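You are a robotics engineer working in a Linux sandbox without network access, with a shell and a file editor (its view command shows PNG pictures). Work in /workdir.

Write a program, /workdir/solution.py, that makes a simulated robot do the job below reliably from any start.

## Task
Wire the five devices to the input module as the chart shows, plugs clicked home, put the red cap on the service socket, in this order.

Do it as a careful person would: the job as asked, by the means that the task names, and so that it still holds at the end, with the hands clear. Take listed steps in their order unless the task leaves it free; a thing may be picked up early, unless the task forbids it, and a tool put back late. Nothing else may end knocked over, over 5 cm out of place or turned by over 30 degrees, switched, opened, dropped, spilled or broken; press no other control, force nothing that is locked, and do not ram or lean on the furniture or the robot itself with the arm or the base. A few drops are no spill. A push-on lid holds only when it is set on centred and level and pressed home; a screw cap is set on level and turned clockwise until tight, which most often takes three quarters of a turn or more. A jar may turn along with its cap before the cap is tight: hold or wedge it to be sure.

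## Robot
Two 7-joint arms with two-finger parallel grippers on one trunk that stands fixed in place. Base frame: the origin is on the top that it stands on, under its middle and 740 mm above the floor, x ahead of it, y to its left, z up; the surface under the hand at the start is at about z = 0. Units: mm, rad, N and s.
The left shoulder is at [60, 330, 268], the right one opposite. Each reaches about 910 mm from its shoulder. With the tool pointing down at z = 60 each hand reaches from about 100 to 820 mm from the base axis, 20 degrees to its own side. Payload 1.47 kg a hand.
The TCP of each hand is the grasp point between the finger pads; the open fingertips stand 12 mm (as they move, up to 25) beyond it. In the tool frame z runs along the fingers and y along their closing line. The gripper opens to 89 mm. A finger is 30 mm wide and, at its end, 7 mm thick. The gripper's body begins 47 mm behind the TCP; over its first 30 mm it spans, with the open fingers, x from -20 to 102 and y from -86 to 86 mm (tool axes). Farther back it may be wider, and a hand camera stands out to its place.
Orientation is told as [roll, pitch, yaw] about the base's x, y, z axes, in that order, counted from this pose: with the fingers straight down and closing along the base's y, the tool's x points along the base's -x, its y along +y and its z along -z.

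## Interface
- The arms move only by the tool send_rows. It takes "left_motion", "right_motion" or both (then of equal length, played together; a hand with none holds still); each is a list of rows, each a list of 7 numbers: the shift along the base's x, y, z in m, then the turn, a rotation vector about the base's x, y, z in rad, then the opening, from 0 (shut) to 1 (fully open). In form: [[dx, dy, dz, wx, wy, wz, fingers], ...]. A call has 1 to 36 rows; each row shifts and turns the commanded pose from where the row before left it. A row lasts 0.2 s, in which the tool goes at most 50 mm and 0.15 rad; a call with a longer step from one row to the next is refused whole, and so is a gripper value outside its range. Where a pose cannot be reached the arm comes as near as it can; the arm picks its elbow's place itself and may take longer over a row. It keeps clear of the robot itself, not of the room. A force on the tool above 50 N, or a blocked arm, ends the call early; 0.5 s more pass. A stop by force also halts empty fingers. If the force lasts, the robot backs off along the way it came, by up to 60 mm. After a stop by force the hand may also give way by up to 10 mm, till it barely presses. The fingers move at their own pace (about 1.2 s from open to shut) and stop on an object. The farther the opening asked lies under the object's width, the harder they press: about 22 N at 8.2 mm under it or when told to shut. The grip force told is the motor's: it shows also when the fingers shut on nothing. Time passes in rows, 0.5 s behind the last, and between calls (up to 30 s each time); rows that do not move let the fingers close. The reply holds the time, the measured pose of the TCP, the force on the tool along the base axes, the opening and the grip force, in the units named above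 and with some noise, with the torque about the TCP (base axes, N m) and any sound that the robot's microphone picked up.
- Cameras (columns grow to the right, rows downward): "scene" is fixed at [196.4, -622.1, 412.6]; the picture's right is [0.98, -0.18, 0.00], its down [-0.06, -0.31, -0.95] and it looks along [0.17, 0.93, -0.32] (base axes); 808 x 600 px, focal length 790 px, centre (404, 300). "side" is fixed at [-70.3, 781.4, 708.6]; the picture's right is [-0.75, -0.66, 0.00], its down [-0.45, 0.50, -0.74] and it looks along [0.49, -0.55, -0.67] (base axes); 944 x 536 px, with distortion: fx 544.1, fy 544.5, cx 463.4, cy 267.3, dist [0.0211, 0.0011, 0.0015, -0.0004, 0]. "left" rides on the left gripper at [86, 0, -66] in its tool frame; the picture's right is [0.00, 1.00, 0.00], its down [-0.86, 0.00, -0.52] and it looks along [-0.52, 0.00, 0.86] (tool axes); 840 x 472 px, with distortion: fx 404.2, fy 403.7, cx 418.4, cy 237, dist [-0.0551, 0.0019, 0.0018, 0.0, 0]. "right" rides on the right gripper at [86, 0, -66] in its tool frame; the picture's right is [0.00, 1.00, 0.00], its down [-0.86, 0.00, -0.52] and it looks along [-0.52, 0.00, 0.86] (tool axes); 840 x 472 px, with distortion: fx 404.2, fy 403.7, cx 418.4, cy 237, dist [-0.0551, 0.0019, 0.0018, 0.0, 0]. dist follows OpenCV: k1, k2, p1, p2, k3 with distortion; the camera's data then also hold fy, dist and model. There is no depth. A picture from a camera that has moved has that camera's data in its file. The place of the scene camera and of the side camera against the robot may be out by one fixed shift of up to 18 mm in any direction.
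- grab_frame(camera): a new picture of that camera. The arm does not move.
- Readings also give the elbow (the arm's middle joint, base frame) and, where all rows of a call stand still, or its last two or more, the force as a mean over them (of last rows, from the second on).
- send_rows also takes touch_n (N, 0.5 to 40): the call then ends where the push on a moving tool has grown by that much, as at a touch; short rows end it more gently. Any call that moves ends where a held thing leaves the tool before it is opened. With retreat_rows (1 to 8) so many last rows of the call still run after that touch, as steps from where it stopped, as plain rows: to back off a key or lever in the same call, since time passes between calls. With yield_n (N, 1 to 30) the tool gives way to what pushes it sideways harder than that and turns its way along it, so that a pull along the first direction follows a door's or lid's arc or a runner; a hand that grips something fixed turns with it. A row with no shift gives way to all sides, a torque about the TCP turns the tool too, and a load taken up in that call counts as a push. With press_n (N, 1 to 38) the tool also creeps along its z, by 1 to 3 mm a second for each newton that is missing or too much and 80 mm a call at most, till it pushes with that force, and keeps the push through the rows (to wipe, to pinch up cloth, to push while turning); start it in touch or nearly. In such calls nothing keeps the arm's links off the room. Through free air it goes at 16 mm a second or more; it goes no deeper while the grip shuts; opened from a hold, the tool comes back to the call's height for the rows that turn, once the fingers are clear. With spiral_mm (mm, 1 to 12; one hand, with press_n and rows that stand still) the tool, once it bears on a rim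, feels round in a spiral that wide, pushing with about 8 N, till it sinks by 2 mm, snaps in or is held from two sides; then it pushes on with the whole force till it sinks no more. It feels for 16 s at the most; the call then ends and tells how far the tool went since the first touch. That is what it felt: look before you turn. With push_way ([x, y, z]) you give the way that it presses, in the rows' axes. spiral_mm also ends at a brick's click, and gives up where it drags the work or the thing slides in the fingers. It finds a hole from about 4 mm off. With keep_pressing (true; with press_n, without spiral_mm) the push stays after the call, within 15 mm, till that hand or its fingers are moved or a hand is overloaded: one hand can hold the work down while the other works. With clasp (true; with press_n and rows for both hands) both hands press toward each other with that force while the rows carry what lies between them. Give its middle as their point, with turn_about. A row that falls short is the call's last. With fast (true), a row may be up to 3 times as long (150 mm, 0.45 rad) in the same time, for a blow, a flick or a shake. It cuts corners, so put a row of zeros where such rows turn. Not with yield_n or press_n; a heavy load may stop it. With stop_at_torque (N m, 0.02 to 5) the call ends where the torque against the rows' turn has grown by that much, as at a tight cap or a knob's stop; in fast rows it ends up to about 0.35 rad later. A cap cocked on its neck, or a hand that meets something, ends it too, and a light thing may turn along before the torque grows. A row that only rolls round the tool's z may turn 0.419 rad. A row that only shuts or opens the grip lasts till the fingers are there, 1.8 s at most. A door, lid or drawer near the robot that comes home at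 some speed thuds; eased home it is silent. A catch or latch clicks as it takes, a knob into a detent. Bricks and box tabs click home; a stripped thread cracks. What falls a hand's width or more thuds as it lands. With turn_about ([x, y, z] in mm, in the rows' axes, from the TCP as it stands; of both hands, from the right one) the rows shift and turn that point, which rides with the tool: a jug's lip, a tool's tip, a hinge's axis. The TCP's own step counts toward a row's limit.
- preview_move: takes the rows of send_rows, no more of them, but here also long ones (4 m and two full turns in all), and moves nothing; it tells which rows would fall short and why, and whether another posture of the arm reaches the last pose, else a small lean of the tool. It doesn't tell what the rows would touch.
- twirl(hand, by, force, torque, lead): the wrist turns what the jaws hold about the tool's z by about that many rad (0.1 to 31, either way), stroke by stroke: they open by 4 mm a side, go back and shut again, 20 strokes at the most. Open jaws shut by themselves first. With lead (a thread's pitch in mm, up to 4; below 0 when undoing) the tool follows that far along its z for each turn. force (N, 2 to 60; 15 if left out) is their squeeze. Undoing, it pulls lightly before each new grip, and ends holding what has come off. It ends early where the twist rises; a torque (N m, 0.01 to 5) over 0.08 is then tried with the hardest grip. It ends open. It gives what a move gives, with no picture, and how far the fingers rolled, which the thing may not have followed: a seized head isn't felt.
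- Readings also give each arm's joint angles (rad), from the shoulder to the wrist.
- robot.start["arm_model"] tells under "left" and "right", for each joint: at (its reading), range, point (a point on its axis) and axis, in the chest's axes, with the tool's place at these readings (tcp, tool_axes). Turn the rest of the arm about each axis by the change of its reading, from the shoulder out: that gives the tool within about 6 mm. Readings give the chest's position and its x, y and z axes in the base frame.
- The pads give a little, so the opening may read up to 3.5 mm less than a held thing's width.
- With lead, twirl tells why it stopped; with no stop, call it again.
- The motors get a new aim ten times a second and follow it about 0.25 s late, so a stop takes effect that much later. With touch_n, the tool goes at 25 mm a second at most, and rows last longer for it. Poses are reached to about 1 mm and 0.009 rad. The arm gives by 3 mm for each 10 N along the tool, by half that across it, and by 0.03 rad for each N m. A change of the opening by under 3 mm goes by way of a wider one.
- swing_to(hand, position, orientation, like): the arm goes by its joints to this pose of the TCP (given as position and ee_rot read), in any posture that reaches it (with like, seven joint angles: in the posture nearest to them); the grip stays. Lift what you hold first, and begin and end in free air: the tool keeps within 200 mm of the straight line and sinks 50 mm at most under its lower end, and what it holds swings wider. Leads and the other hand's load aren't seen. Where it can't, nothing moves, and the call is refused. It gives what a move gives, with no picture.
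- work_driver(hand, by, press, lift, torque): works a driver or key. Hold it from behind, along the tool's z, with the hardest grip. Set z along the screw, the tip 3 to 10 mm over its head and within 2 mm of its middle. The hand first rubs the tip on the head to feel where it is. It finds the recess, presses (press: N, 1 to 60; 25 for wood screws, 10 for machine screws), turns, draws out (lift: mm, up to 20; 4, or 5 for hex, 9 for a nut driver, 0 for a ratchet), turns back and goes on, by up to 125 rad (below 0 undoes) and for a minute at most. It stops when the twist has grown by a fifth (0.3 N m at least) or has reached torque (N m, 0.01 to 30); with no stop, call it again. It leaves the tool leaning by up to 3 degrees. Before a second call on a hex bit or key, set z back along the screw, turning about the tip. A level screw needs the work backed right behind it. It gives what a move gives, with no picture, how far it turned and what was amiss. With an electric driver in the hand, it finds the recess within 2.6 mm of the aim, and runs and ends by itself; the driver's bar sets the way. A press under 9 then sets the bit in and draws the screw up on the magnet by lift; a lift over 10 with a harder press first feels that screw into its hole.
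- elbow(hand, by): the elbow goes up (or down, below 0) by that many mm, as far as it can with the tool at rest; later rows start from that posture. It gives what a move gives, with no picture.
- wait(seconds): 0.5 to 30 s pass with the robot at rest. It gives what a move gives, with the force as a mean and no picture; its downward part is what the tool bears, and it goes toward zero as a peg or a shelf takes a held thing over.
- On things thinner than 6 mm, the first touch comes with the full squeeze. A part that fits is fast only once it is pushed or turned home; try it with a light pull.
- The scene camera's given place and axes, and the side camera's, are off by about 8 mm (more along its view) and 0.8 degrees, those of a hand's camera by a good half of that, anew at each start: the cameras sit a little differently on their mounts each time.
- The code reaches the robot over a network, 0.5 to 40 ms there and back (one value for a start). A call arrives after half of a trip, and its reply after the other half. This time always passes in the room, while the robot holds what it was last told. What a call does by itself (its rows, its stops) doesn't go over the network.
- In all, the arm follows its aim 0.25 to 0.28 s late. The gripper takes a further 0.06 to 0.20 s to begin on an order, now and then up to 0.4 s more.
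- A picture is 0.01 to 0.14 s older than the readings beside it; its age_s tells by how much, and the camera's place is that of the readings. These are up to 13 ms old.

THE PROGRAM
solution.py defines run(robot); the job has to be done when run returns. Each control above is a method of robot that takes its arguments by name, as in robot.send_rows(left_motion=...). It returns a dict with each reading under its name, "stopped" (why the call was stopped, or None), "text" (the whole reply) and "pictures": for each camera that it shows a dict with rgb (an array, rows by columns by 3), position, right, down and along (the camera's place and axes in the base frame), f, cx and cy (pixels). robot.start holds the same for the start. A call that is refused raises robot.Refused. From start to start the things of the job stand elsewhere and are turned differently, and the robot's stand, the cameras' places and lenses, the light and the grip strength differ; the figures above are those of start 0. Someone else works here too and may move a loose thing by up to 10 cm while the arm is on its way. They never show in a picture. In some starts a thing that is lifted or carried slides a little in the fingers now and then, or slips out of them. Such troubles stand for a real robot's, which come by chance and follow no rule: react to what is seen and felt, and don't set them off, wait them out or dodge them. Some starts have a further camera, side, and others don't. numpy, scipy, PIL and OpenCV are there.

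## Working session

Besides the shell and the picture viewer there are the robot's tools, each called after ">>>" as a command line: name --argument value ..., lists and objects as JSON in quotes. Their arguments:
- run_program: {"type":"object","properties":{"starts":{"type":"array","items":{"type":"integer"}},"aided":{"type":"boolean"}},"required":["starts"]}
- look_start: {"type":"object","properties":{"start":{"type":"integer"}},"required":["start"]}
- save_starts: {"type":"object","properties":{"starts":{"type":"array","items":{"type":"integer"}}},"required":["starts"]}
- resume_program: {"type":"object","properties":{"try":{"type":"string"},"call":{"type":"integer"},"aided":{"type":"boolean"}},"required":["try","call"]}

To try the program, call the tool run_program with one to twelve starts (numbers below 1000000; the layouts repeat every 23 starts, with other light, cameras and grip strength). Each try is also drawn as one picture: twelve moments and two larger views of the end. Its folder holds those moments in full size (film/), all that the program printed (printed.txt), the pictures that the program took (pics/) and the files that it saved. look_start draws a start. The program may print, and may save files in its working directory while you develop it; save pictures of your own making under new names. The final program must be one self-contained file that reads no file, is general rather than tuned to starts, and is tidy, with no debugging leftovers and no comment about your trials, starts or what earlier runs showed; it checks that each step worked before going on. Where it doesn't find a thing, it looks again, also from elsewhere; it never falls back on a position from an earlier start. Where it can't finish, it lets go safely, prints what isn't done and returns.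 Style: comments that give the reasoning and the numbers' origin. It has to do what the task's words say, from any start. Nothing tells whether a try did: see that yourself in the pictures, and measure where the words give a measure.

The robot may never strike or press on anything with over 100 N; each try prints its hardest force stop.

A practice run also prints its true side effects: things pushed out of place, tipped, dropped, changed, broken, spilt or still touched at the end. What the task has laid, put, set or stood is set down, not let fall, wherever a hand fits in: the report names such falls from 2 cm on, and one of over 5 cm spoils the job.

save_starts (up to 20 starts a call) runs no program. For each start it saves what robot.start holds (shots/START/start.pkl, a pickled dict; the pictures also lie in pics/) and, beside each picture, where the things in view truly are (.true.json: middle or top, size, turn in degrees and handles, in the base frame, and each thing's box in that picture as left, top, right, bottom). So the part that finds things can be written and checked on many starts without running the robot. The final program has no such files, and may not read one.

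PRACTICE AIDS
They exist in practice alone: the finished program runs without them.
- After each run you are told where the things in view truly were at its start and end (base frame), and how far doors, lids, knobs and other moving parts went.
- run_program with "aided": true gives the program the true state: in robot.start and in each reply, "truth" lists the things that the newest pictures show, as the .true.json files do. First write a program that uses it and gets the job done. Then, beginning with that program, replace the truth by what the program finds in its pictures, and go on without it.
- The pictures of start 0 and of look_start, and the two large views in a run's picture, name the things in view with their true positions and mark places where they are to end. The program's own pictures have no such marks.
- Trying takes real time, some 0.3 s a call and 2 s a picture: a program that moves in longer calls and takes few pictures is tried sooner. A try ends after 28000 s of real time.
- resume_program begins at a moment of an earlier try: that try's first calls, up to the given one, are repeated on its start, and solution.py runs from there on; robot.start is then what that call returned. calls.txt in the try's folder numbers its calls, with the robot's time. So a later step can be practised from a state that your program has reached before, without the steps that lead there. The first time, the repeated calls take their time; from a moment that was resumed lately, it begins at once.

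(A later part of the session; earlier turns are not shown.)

>>> run_program --starts '[123,124,125,126,127,128,129,130,131,132,133]' --aided false

```text
start 123: the program ran to its end; ended at 913 s after 487 calls; force stops 0; side effects: none; picture: runs/039_start123/film.png
truly, at the start (base frame, mm): yellow lead middle [240.0, 460.0, 3.0]; yellow plug middle [316.0, 559.0, 8.0], turned -58.0 degrees; yellow plug middle [362.0, 484.0, 8.0], turned -58.0 degrees; orange lead middle [237.0, 220.0, 3.0]; orange plug middle [349.0, 263.0, 8.0], turned -90.0 degrees; orange plug middle [359.0, 177.0, 8.0], turned -95.0 degrees; purple lead middle [258.0, 334.0, 3.0]; purple plug middle [369.0, 392.0, 8.0], turned -83.0 degrees; purple plug middle [379.0, 304.0, 8.0], turned -83.0 degrees; black lead middle [222.0, 196.0, 4.0]; black plug middle [361.0, 216.0, 8.0], turned -100.0 degrees; black plug middle [310.0, 129.0, 8.0], turned -93.0 degrees; blue lead middle [139.0, 21.0, 3.0]; blue plug middle [263.0, 6.0, 8.0], turned -117.0 degrees; blue plug middle [223.0, -72.0, 8.0], turned -117.0 degrees; service socket middle [452.0, 250.0, 90.0], turned -90.0 degrees
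truly, at the end (base frame, mm): yellow lead middle [305.0, 445.0, 24.0]; yellow plug middle [412.0, 540.0, 46.0], turned -90.0 degrees; yellow plug middle [412.0, 350.0, 46.0], turned -90.0 degrees; orange lead middle [314.0, 181.0, 24.0]; orange plug middle [412.0, 300.0, 46.0], turned -90.0 degrees; orange plug middle [412.0, 60.0, 46.0], turned -91.0 degrees; purple lead middle [333.0, 353.0, 30.0]; purple plug middle [412.0, 450.0, 46.0], turned -89.0 degrees; purple plug middle [413.0, 250.0, 45.0], turned -90.0 degrees; black lead middle [309.0, 91.0, 27.0]; black plug middle [412.0, 200.0, 46.0], turned -90.0 degrees; black plug middle [412.0, -20.0, 46.0], turned -91.0 degrees; blue lead middle [316.0, 24.0, 27.0]; blue plug middle [412.0, 150.0, 46.0], turned -89.0 degrees; blue plug middle [412.0, -100.0, 45.0], turned -90.0 degrees; service socket middle [452.0, 250.0, 90.0], turned -90.0 degrees
Setback: stopped in row 7 (right hand): the held thing left the tool; the commanded pose is now the measured one.
Setback: the plug does not go into X2.
The plug in X3 is not quite home.
Setback: the cap does not go on.
All ten plugs are home and the cap is on.

start 124: the program ran to its end; ended at 718 s after 407 calls; force stops 0; side effects: none; picture: runs/039_start124/film.png
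truly, at the start (base frame, mm): yellow lead middle [255.0, 398.0, 3.0]; yellow plug middle [376.0, 431.0, 8.0], turned -95.0 degrees; yellow plug middle [367.0, 343.0, 8.0], turned -95.0 degrees; orange lead middle [265.0, 79.0, 3.0]; orange plug middle [381.0, 125.0, 8.0], turned -89.0 degrees; orange plug middle [382.0, 37.0, 8.0], turned -89.0 degrees; purple lead middle [219.0, 241.0, 3.0]; purple plug middle [339.0, 275.0, 8.0], turned -95.0 degrees; purple plug middle [332.0, 187.0, 8.0], turned -95.0 degrees; black lead middle [183.0, -41.0, 3.0]; black plug middle [304.0, -10.0, 8.0], turned -96.0 degrees; black plug middle [294.0, -97.0, 8.0], turned -96.0 degrees; blue lead middle [262.0, -255.0, 3.0]; blue plug middle [379.0, -208.0, 8.0], turned -91.0 degrees; blue plug middle [377.0, -298.0, 8.0], turned -84.0 degrees; service socket middle [452.0, 100.0, 90.0], turned -90.0 degrees
truly, at the end (base frame, mm): yellow lead middle [305.0, 294.0, 25.0]; yellow plug middle [412.0, 390.0, 46.0], turned -90.0 degrees; yellow plug middle [412.0, 200.0, 46.0], turned -90.0 degrees; orange lead middle [314.0, 30.0, 24.0]; orange plug middle [412.0, 150.0, 46.0], turned -90.0 degrees; orange plug middle [412.0, -90.0, 46.0], turned -90.0 degrees; purple lead middle [307.0, 201.0, 24.0]; purple plug middle [412.0, 300.0, 46.0], turned -90.0 degrees; purple plug middle [412.0, 100.0, 45.0], turned -90.0 degrees; black lead middle [310.0, -61.0, 24.0]; black plug middle [412.0, 50.0, 46.0], turned -90.0 degrees; black plug middle [412.0, -170.0, 46.0], turned -90.0 degrees; blue lead middle [314.0, -126.0, 30.0]; blue plug middle [412.0, 0.0, 45.0], turned -90.0 degrees; blue plug middle [412.0, -250.0, 46.0], turned -90.0 degrees; service socket middle [452.0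, 100.0, 90.0], turned -90.0 degrees
Setback: stopped in row 8 (right hand): the held thing left the tool; the commanded pose is now the measured one.
Setback: stopped in row 8 (left hand): the held thing left the tool; the commanded pose is now the measured one.
Setback: something is in the fingers' way to the cap.
Setback: something is in the fingers' way to the cap.
Setback: something is in the fingers' way to the cap.
All ten plugs are home and the cap is on.

start 125: the program ran to its end; ended at 693 s after 384 calls; force stops 0; side effects: none; picture: runs/039_start125/film.png
truly, at the start (base frame, mm): yellow lead middle [149.0, 148.0, 3.0]; yellow plug middle [260.0, 205.0, 8.0], turned -84.0 degrees; yellow plug middle [270.0, 117.0, 8.0], turned -84.0 degrees; orange lead middle [212.0, -56.0, 3.0]; orange plug middle [313.0, 17.0, 8.0], turned -75.0 degrees; orange plug middle [337.0, -67.0, 8.0], turned -76.0 degrees; purple lead middle [259.0, 162.0, 7.0]; purple plug middle [380.0, 188.0, 8.0], turned -101.0 degrees; purple plug middle [363.0, 101.0, 8.0], turned -101.0 degrees; black lead middle [229.0, -88.0, 4.0]; black plug middle [362.0, -125.0, 8.0], turned -119.0 degrees; black plug middle [284.0, -188.0, 8.0], turned -125.0 degrees; blue lead middle [260.0, -301.0, 3.0]; blue plug middle [375.0, -253.0, 8.0], turned -88.0 degrees; blue plug middle [379.0, -340.0, 8.0], turned -88.0 degrees; service socket middle [452.0, 0.0, 90.0], turned -90.0 degrees
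truly, at the end (base frame, mm): yellow lead middle [305.0, 195.0, 24.0]; yellow plug middle [412.0, 290.0, 46.0], turned -90.0 degrees; yellow plug middle [412.0, 100.0, 46.0], turned -91.0 degrees; orange lead middle [314.0, -70.0, 24.0]; orange plug middle [412.0, 50.0, 46.0], turned -90.0 degrees; orange plug middle [412.0, -190.0, 46.0], turned -91.0 degrees; purple lead middle [307.0, 98.0, 26.0]; purple plug middle [412.0, 200.0, 45.0], turned -90.0 degrees; purple plug middle [412.0, 0.0, 45.0], turned -90.0 degrees; black lead middle [310.0, -159.0, 25.0]; black plug middle [412.0, -50.0, 46.0], turned -90.0 degrees; black plug middle [412.0, -270.0, 46.0], turned -91.0 degrees; blue lead middle [315.0, -225.0, 28.0]; blue plug middle [412.0, -100.0, 46.0], turned -90.0 degrees; blue plug middle [412.0, -350.0, 46.0], turned -90.0 degrees; service socket middle [452.0, 0.0, 90.0], turned -90.0 degrees
All ten plugs are home and the cap is on.

start 126: the program ran to its end; ended at 585 s after 318 calls; force stops 0; side effects: none; picture: runs/039_start126/film.png
truly, at the start (base frame, mm): yellow lead middle [250.0, 512.0, 4.0]; yellow plug middle [357.0, 578.0, 8.0], turned -74.0 degrees; yellow plug middle [370.0, 506.0, 8.0], turned -77.0 degrees; orange lead middle [213.0, 223.0, 5.0]; orange plug middle [327.0, 275.0, 8.0], turned -85.0 degrees; orange plug middle [333.0, 188.0, 8.0], turned -88.0 degrees; purple lead middle [263.0, 448.0, 4.0]; purple plug middle [382.0, 441.0, 8.0], turned -116.0 degrees; purple plug middle [359.0, 360.0, 8.0], turned -114.0 degrees; black lead middle [245.0, 139.0, 3.0]; black plug middle [369.0, 128.0, 8.0], turned -116.0 degrees; black plug middle [331.0, 49.0, 8.0], turned -116.0 degrees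; blue lead middle [207.0, -91.0, 3.0]; blue plug middle [302.0, -10.0, 8.0], turned -70.0 degrees; blue plug middle [332.0, -92.0, 8.0], turned -70.0 degrees; service socket middle [452.0, 250.0, 90.0], turned -90.0 degrees
truly, at the end (base frame, mm): yellow lead middle [305.0, 444.0, 24.0]; yellow plug middle [412.0, 540.0, 46.0], turned -90.0 degrees; yellow plug middle [412.0, 350.0, 46.0], turned -90.0 degrees; orange lead middle [313.0, 180.0, 26.0]; orange plug middle [412.0, 300.0, 46.0], turned -90.0 degrees; orange plug middle [412.0, 60.0, 45.0], turned -90.0 degrees; purple lead middle [306.0, 351.0, 27.0]; purple plug middle [412.0, 450.0, 46.0], turned -90.0 degrees; purple plug middle [412.0, 250.0, 46.0], turned -90.0 degrees; black lead middle [310.0, 91.0, 23.0]; black plug middle [412.0, 200.0, 46.0], turned -90.0 degrees; black plug middle [412.0, -20.0, 45.0], turned -90.0 degrees; blue lead middle [315.0, 25.0, 30.0]; blue plug middle [412.0, 150.0, 46.0], turned -90.0 degrees; blue plug middle [412.0, -100.0, 46.0], turned -90.0 degrees; service socket middle [452.0, 250.0, 90.0], turned -90.0 degrees
All ten plugs are home and the cap is on.

start 127: the program ran to its end; ended at 675 s after 365 calls; force stops 0; side effects: none; picture: runs/039_start127/film.png
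truly, at the start (base frame, mm): yellow lead middle [165.0, 124.0, 5.0]; yellow plug middle [274.0, 184.0, 8.0], turned -82.0 degrees; yellow plug middle [287.0, 97.0, 8.0], turned -82.0 degrees; orange lead middle [237.0, -70.0, 3.0]; orange plug middle [334.0, 8.0, 8.0], turned -72.0 degrees; orange plug middle [361.0, -76.0, 8.0], turned -72.0 degrees; purple lead middle [256.0, 85.0, 3.0]; purple plug middle [369.0, 138.0, 8.0], turned -86.0 degrees; purple plug middle [376.0, 50.0, 8.0], turned -85.0 degrees; black lead middle [255.0, -197.0, 3.0]; black plug middle [355.0, -123.0, 8.0], turned -74.0 degrees; black plug middle [379.0, -207.0, 8.0], turned -74.0 degrees; blue lead middle [248.0, -320.0, 3.0]; blue plug middle [361.0, -267.0, 8.0], turned -86.0 degrees; blue plug middle [368.0, -355.0, 8.0], turned -86.0 degrees; service socket middle [452.0, 0.0, 90.0], turned -90.0 degrees
truly, at the end (base frame, mm): yellow lead middle [305.0, 193.0, 24.0]; yellow plug middle [412.0, 290.0, 45.0], turned -90.0 degrees; yellow plug middle [412.0, 100.0, 46.0], turned -90.0 degrees; orange lead middle [313.0, -71.0, 27.0]; orange plug middle [412.0, 50.0, 46.0], turned -89.0 degrees; orange plug middle [412.0, -190.0, 46.0], turned -90.0 degrees; purple lead middle [306.0, 101.0, 25.0]; purple plug middle [412.0, 200.0, 46.0], turned -90.0 degrees; purple plug middle [412.0, 0.0, 46.0], turned -91.0 degrees; black lead middle [310.0, -160.0, 23.0]; black plug middle [412.0, -50.0, 45.0], turned -89.0 degrees; black plug middle [412.0, -270.0, 45.0], turned -90.0 degrees; blue lead middle [315.0, -226.0, 28.0]; blue plug middle [412.0, -100.0, 45.0], turned -90.0 degrees; blue plug middle [412.0, -350.0, 46.0], turned -90.0 degrees; service socket middle [452.0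, 0.0, 90.0], turned -90.0 degrees
All ten plugs are home and the cap is on.

start 128: the program ran to its end; ended at 581 s after 310 calls; force stops 0; side effects: none; picture: runs/039_start128/film.png
truly, at the start (base frame, mm): yellow lead middle [238.0, 367.0, 3.0]; yellow plug middle [347.0, 429.0, 8.0], turned -81.0 degrees; yellow plug middle [360.0, 342.0, 8.0], turned -81.0 degrees; orange lead middle [207.0, 110.0, 3.0]; orange plug middle [321.0, 161.0, 8.0], turned -87.0 degrees; orange plug middle [326.0, 73.0, 8.0], turned -87.0 degrees; purple lead middle [226.0, 227.0, 3.0]; purple plug middle [334.0, 290.0, 8.0], turned -81.0 degrees; purple plug middle [348.0, 203.0, 8.0], turned -81.0 degrees; black lead middle [204.0, 65.0, 4.0]; black plug middle [318.0, 115.0, 8.0], turned -87.0 degrees; black plug middle [323.0, 28.0, 8.0], turned -86.0 degrees; blue lead middle [215.0, -83.0, 3.0]; blue plug middle [334.0, -45.0, 8.0], turned -93.0 degrees; blue plug middle [330.0, -133.0, 8.0], turned -93.0 degrees; service socket middle [452.0, 150.0, 90.0], turned -90.0 degrees
truly, at the end (base frame, mm): yellow lead middle [305.0, 344.0, 25.0]; yellow plug middle [412.0, 440.0, 46.0], turned -89.0 degrees; yellow plug middle [412.0, 250.0, 46.0], turned -90.0 degrees; orange lead middle [312.0, 81.0, 29.0]; orange plug middle [412.0, 200.0, 46.0], turned -89.0 degrees; orange plug middle [412.0, -40.0, 46.0], turned -90.0 degrees; purple lead middle [307.0, 251.0, 24.0]; purple plug middle [412.0, 350.0, 46.0], turned -90.0 degrees; purple plug middle [412.0, 150.0, 46.0], turned -91.0 degrees; black lead middle [310.0, -11.0, 24.0]; black plug middle [412.0, 100.0, 46.0], turned -90.0 degrees; black plug middle [412.0, -120.0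, 45.0], turned -89.0 degrees; blue lead middle [316.0, -77.0, 25.0]; blue plug middle [412.0, 50.0, 46.0], turned -89.0 degrees; blue plug middle [412.0, -200.0, 46.0], turned -90.0 degrees; service socket middle [452.0, 150.0, 90.0], turned -90.0 degrees
All ten plugs are home and the cap is on.

start 129: the program ran to its end; ended at 543 s after 286 calls; force stops 0; side effects: none; picture: runs/039_start129/film.png
truly, at the start (base frame, mm): yellow lead middle [208.0, 507.0, 3.0]; yellow plug middle [332.0, 489.0, 8.0], turned -119.0 degrees; yellow plug middle [289.0, 412.0, 8.0], turned -119.0 degrees; orange lead middle [216.0, 191.0, 3.0]; orange plug middle [340.0, 208.0, 8.0], turned -103.0 degrees; orange plug middle [320.0, 122.0, 8.0], turned -103.0 degrees; purple lead middle [246.0, 349.0, 3.0]; purple plug middle [369.0, 372.0, 8.0], turned -100.0 degrees; purple plug middle [353.0, 286.0, 8.0], turned -100.0 degrees; black lead middle [193.0, 59.0, 3.0]; black plug middle [318.0, 71.0, 8.0], turned -105.0 degrees; black plug middle [295.0, -14.0, 8.0], turned -105.0 degrees; blue lead middle [212.0, -50.0, 3.0]; blue plug middle [335.0, -76.0, 8.0], turned -122.0 degrees; blue plug middle [288.0, -150.0, 8.0], turned -122.0 degrees; service socket middle [452.0, 200.0, 90.0], turned -90.0 degrees
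truly, at the end (base frame, mm): yellow lead middle [306.0, 394.0, 25.0]; yellow plug middle [412.0, 490.0, 46.0], turned -89.0 degrees; yellow plug middle [412.0, 300.0, 46.0], turned -90.0 degrees; orange lead middle [313.0, 131.0, 28.0]; orange plug middle [412.0, 250.0, 46.0], turned -91.0 degrees; orange plug middle [412.0, 10.0, 46.0], turned -90.0 degrees; purple lead middle [306.0, 298.0, 27.0]; purple plug middle [412.0, 400.0, 46.0], turned -90.0 degrees; purple plug middle [412.0, 200.0, 46.0], turned -90.0 degrees; black lead middle [310.0, 40.0, 24.0]; black plug middle [412.0, 150.0, 45.0], turned -90.0 degrees; black plug middle [412.0, -70.0, 45.0], turned -89.0 degrees; blue lead middle [315.0, -25.0, 30.0]; blue plug middle [412.0, 100.0, 46.0], turned -90.0 degrees; blue plug middle [412.0, -150.0, 46.0], turned -90.0 degrees; service socket middle [452.0, 200.0, 90.0], turned -90.0 degrees
All ten plugs are home and the cap is on.

start 130: the program ran to its end; ended at 662 s after 383 calls; force stops 0; side effects: none; picture: runs/039_start130/film.png
truly, at the start (base frame, mm): yellow lead middle [160.0, 196.0, 5.0]; yellow plug middle [239.0, 293.0, 8.0], turned -60.0 degrees; yellow plug middle [283.0, 216.0, 8.0], turned -61.0 degrees; orange lead middle [254.0, 76.0, 3.0]; orange plug middle [375.0, 107.0, 8.0], turned -96.0 degrees; orange plug middle [365.0, 20.0, 8.0], turned -96.0 degrees; purple lead middle [252.0, 203.0, 3.0]; purple plug middle [360.0, 266.0, 8.0], turned -80.0 degrees; purple plug middle [375.0, 179.0, 8.0], turned -81.0 degrees; black lead middle [217.0, -32.0, 3.0]; black plug middle [342.0, -23.0, 8.0], turned -106.0 degrees; black plug middle [317.0, -107.0, 8.0], turned -106.0 degrees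; blue lead middle [170.0, -175.0, 3.0]; blue plug middle [294.0, -169.0, 8.0], turned -108.0 degrees; blue plug middle [268.0, -252.0, 8.0], turned -108.0 degrees; service socket middle [452.0, 100.0, 90.0], turned -90.0 degrees
truly, at the end (base frame, mm): yellow lead middle [305.0, 294.0, 25.0]; yellow plug middle [412.0, 390.0, 46.0], turned -89.0 degrees; yellow plug middle [412.0, 200.0, 45.0], turned -90.0 degrees; orange lead middle [312.0, 30.0, 28.0]; orange plug middle [412.0, 150.0, 45.0], turned -90.0 degrees; orange plug middle [412.0, -90.0, 45.0], turned -90.0 degrees; purple lead middle [307.0, 201.0, 24.0]; purple plug middle [412.0, 300.0, 46.0], turned -90.0 degrees; purple plug middle [412.0, 100.0, 45.0], turned -91.0 degrees; black lead middle [310.0, -60.0, 24.0]; black plug middle [412.0, 50.0, 46.0], turned -90.0 degrees; black plug middle [412.0, -171.0, 46.0], turned -90.0 degrees; blue lead middle [315.0, -126.0, 30.0]; blue plug middle [412.0, 0.0, 46.0], turned -89.0 degrees; blue plug middle [412.0, -250.0, 45.0], turned -90.0 degrees; service socket middle [452.0, 100.0, 90.0], turned -90.0 degrees
All ten plugs are home and the cap is on.

start 131: the program ran to its end; ended at 567 s after 307 calls; force stops 0; side effects: none; picture: runs/039_start131/film.png
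truly, at the start (base frame, mm): yellow lead middle [246.0, 240.0, 3.0]; yellow plug middle [360.0, 291.0, 8.0], turned -87.0 degrees; yellow plug middle [366.0, 203.0, 8.0], turned -87.0 degrees; orange lead middle [254.0, 62.0, 3.0]; orange plug middle [366.0, 117.0, 8.0], turned -85.0 degrees; orange plug middle [375.0, 30.0, 8.0], turned -85.0 degrees; purple lead middle [198.0, 185.0, 5.0]; purple plug middle [312.0, 239.0, 8.0], turned -81.0 degrees; purple plug middle [317.0, 154.0, 8.0], turned -86.0 degrees; black lead middle [235.0, -109.0, 3.0]; black plug middle [327.0, -24.0, 8.0], turned -68.0 degrees; black plug middle [360.0, -105.0, 8.0], turned -68.0 degrees; blue lead middle [192.0, -175.0, 5.0]; blue plug middle [316.0, -171.0, 8.0], turned -107.0 degrees; blue plug middle [288.0, -255.0, 8.0], turned -110.0 degrees; service socket middle [452.0, 100.0, 90.0], turned -90.0 degrees
truly, at the end (base frame, mm): yellow lead middle [305.0, 294.0, 23.0]; yellow plug middle [413.0, 390.0, 45.0], turned -90.0 degrees; yellow plug middle [412.0, 200.0, 46.0], turned -90.0 degrees; orange lead middle [313.0, 31.0, 25.0]; orange plug middle [412.0, 150.0, 45.0], turned -90.0 degrees; orange plug middle [412.0, -90.0, 45.0], turned -90.0 degrees; purple lead middle [306.0, 201.0, 26.0]; purple plug middle [413.0, 300.0, 45.0], turned -90.0 degrees; purple plug middle [412.0, 100.0, 45.0], turned -91.0 degrees; black lead middle [310.0, -60.0, 24.0]; black plug middle [412.0, 50.0, 46.0], turned -91.0 degrees; black plug middle [412.0, -170.0, 46.0], turned -90.0 degrees; blue lead middle [315.0, -126.0, 29.0]; blue plug middle [412.0, 0.0, 45.0], turned -90.0 degrees; blue plug middle [412.0, -250.0, 45.0], turned -90.0 degrees; service socket middle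 [452.0, 100.0, 90.0], turned -90.0 degrees
All ten plugs are home and the cap is on.

start 132: the program ran to its end; ended at 693 s after 369 calls; force stops 0; side effects: none; picture: runs/039_start132/film.png
truly, at the start (base frame, mm): yellow lead middle [253.0, 369.0, 3.0]; yellow plug middle [338.0, 442.0, 8.0], turned -78.0 degrees; yellow plug middle [389.0, 365.0, 8.0], turned -77.0 degrees; orange lead middle [255.0, 220.0, 3.0]; orange plug middle [373.0, 259.0, 8.0], turned -92.0 degrees; orange plug middle [371.0, 171.0, 8.0], turned -93.0 degrees; purple lead middle [255.0, 356.0, 4.0]; purple plug middle [382.0, 399.0, 8.0], turned -87.0 degrees; purple plug middle [361.0, 309.0, 8.0], turned -86.0 degrees; black lead middle [239.0, 190.0, 6.0]; black plug middle [359.0, 225.0, 8.0], turned -92.0 degrees; black plug middle [354.0, 145.0, 8.0], turned -95.0 degrees; blue lead middle [244.0, 109.0, 3.0]; blue plug middle [364.0, 72.0, 8.0], turned -128.0 degrees; blue plug middle [310.0, 3.0, 8.0], turned -128.0 degrees; service socket middle [452.0, 250.0, 90.0], turned -90.0 degrees
truly, at the end (base frame, mm): yellow lead middle [306.0, 444.0, 23.0]; yellow plug middle [412.0, 540.0, 46.0], turned -90.0 degrees; yellow plug middle [413.0, 349.0, 45.0], turned -89.0 degrees; orange lead middle [314.0, 180.0, 23.0]; orange plug middle [412.0, 300.0, 44.0], turned -90.0 degrees; orange plug middle [412.0, 60.0, 46.0], turned -90.0 degrees; purple lead middle [306.0, 350.0, 27.0]; purple plug middle [413.0, 450.0, 45.0], turned -90.0 degrees; purple plug middle [412.0, 250.0, 46.0], turned -90.0 degrees; black lead middle [309.0, 90.0, 24.0]; black plug middle [413.0, 200.0, 45.0], turned -90.0 degrees; black plug middle [412.0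, -20.0, 45.0], turned -91.0 degrees; blue lead middle [316.0, 23.0, 23.0]; blue plug middle [412.0, 150.0, 45.0], turned -89.0 degrees; blue plug middle [412.0, -100.0, 45.0], turned -90.0 degrees; service socket middle [452.0, 250.0, 90.0], turned -90.0 degrees
All ten plugs are home and the cap is on.

start 133: the program ran to its end; ended at 594 s after 327 calls; force stops 0; side effects: none; picture: runs/039_start133/film.png
truly, at the start (base frame, mm): yellow lead middle [166.0, 164.0, 3.0]; yellow plug middle [241.0, 264.0, 8.0], turned -58.0 degrees; yellow plug middle [288.0, 189.0, 8.0], turned -58.0 degrees; orange lead middle [212.0, -48.0, 3.0]; orange plug middle [319.0, 17.0, 8.0], turned -79.0 degrees; orange plug middle [335.0, -70.0, 8.0], turned -79.0 degrees; purple lead middle [182.0, 6.0, 4.0]; purple plug middle [296.0, 58.0, 8.0], turned -87.0 degrees; purple plug middle [301.0, -29.0, 8.0], turned -86.0 degrees; black lead middle [211.0, -148.0, 3.0]; black plug middle [331.0, -114.0, 8.0], turned -95.0 degrees; black plug middle [323.0, -202.0, 8.0], turned -95.0 degrees; blue lead middle [261.0, -312.0, 3.0]; blue plug middle [373.0, -257.0, 8.0], turned -84.0 degrees; blue plug middle [382.0, -344.0, 8.0], turned -84.0 degrees; service socket middle [452.0, 0.0, 90.0], turned -90.0 degrees
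truly, at the end (base frame, mm): yellow lead middle [305.0, 194.0, 25.0]; yellow plug middle [412.0, 290.0, 46.0], turned -89.0 degrees; yellow plug middle [412.0, 100.0, 46.0], turned -90.0 degrees; orange lead middle [313.0, -70.0, 26.0]; orange plug middle [412.0, 50.0, 45.0], turned -90.0 degrees; orange plug middle [412.0, -190.0, 46.0], turned -90.0 degrees; purple lead middle [307.0, 99.0, 24.0]; purple plug middle [412.0, 200.0, 46.0], turned -90.0 degrees; purple plug middle [412.0, 0.0, 45.0], turned -90.0 degrees; black lead middle [310.0, -160.0, 24.0]; black plug middle [412.0, -50.0, 46.0], turned -90.0 degrees; black plug middle [412.0, -271.0, 46.0], turned -89.0 degrees; blue lead middle [314.0, -226.0, 30.0]; blue plug middle [412.0, -100.0, 46.0], turned -89.0 degrees; blue plug middle [412.0, -350.0, 46.0], turned -91.0 degrees; service socket middle [452.0, 0.0, 90.0], turned -90.0 degrees
All ten plugs are home and the cap is on.
```

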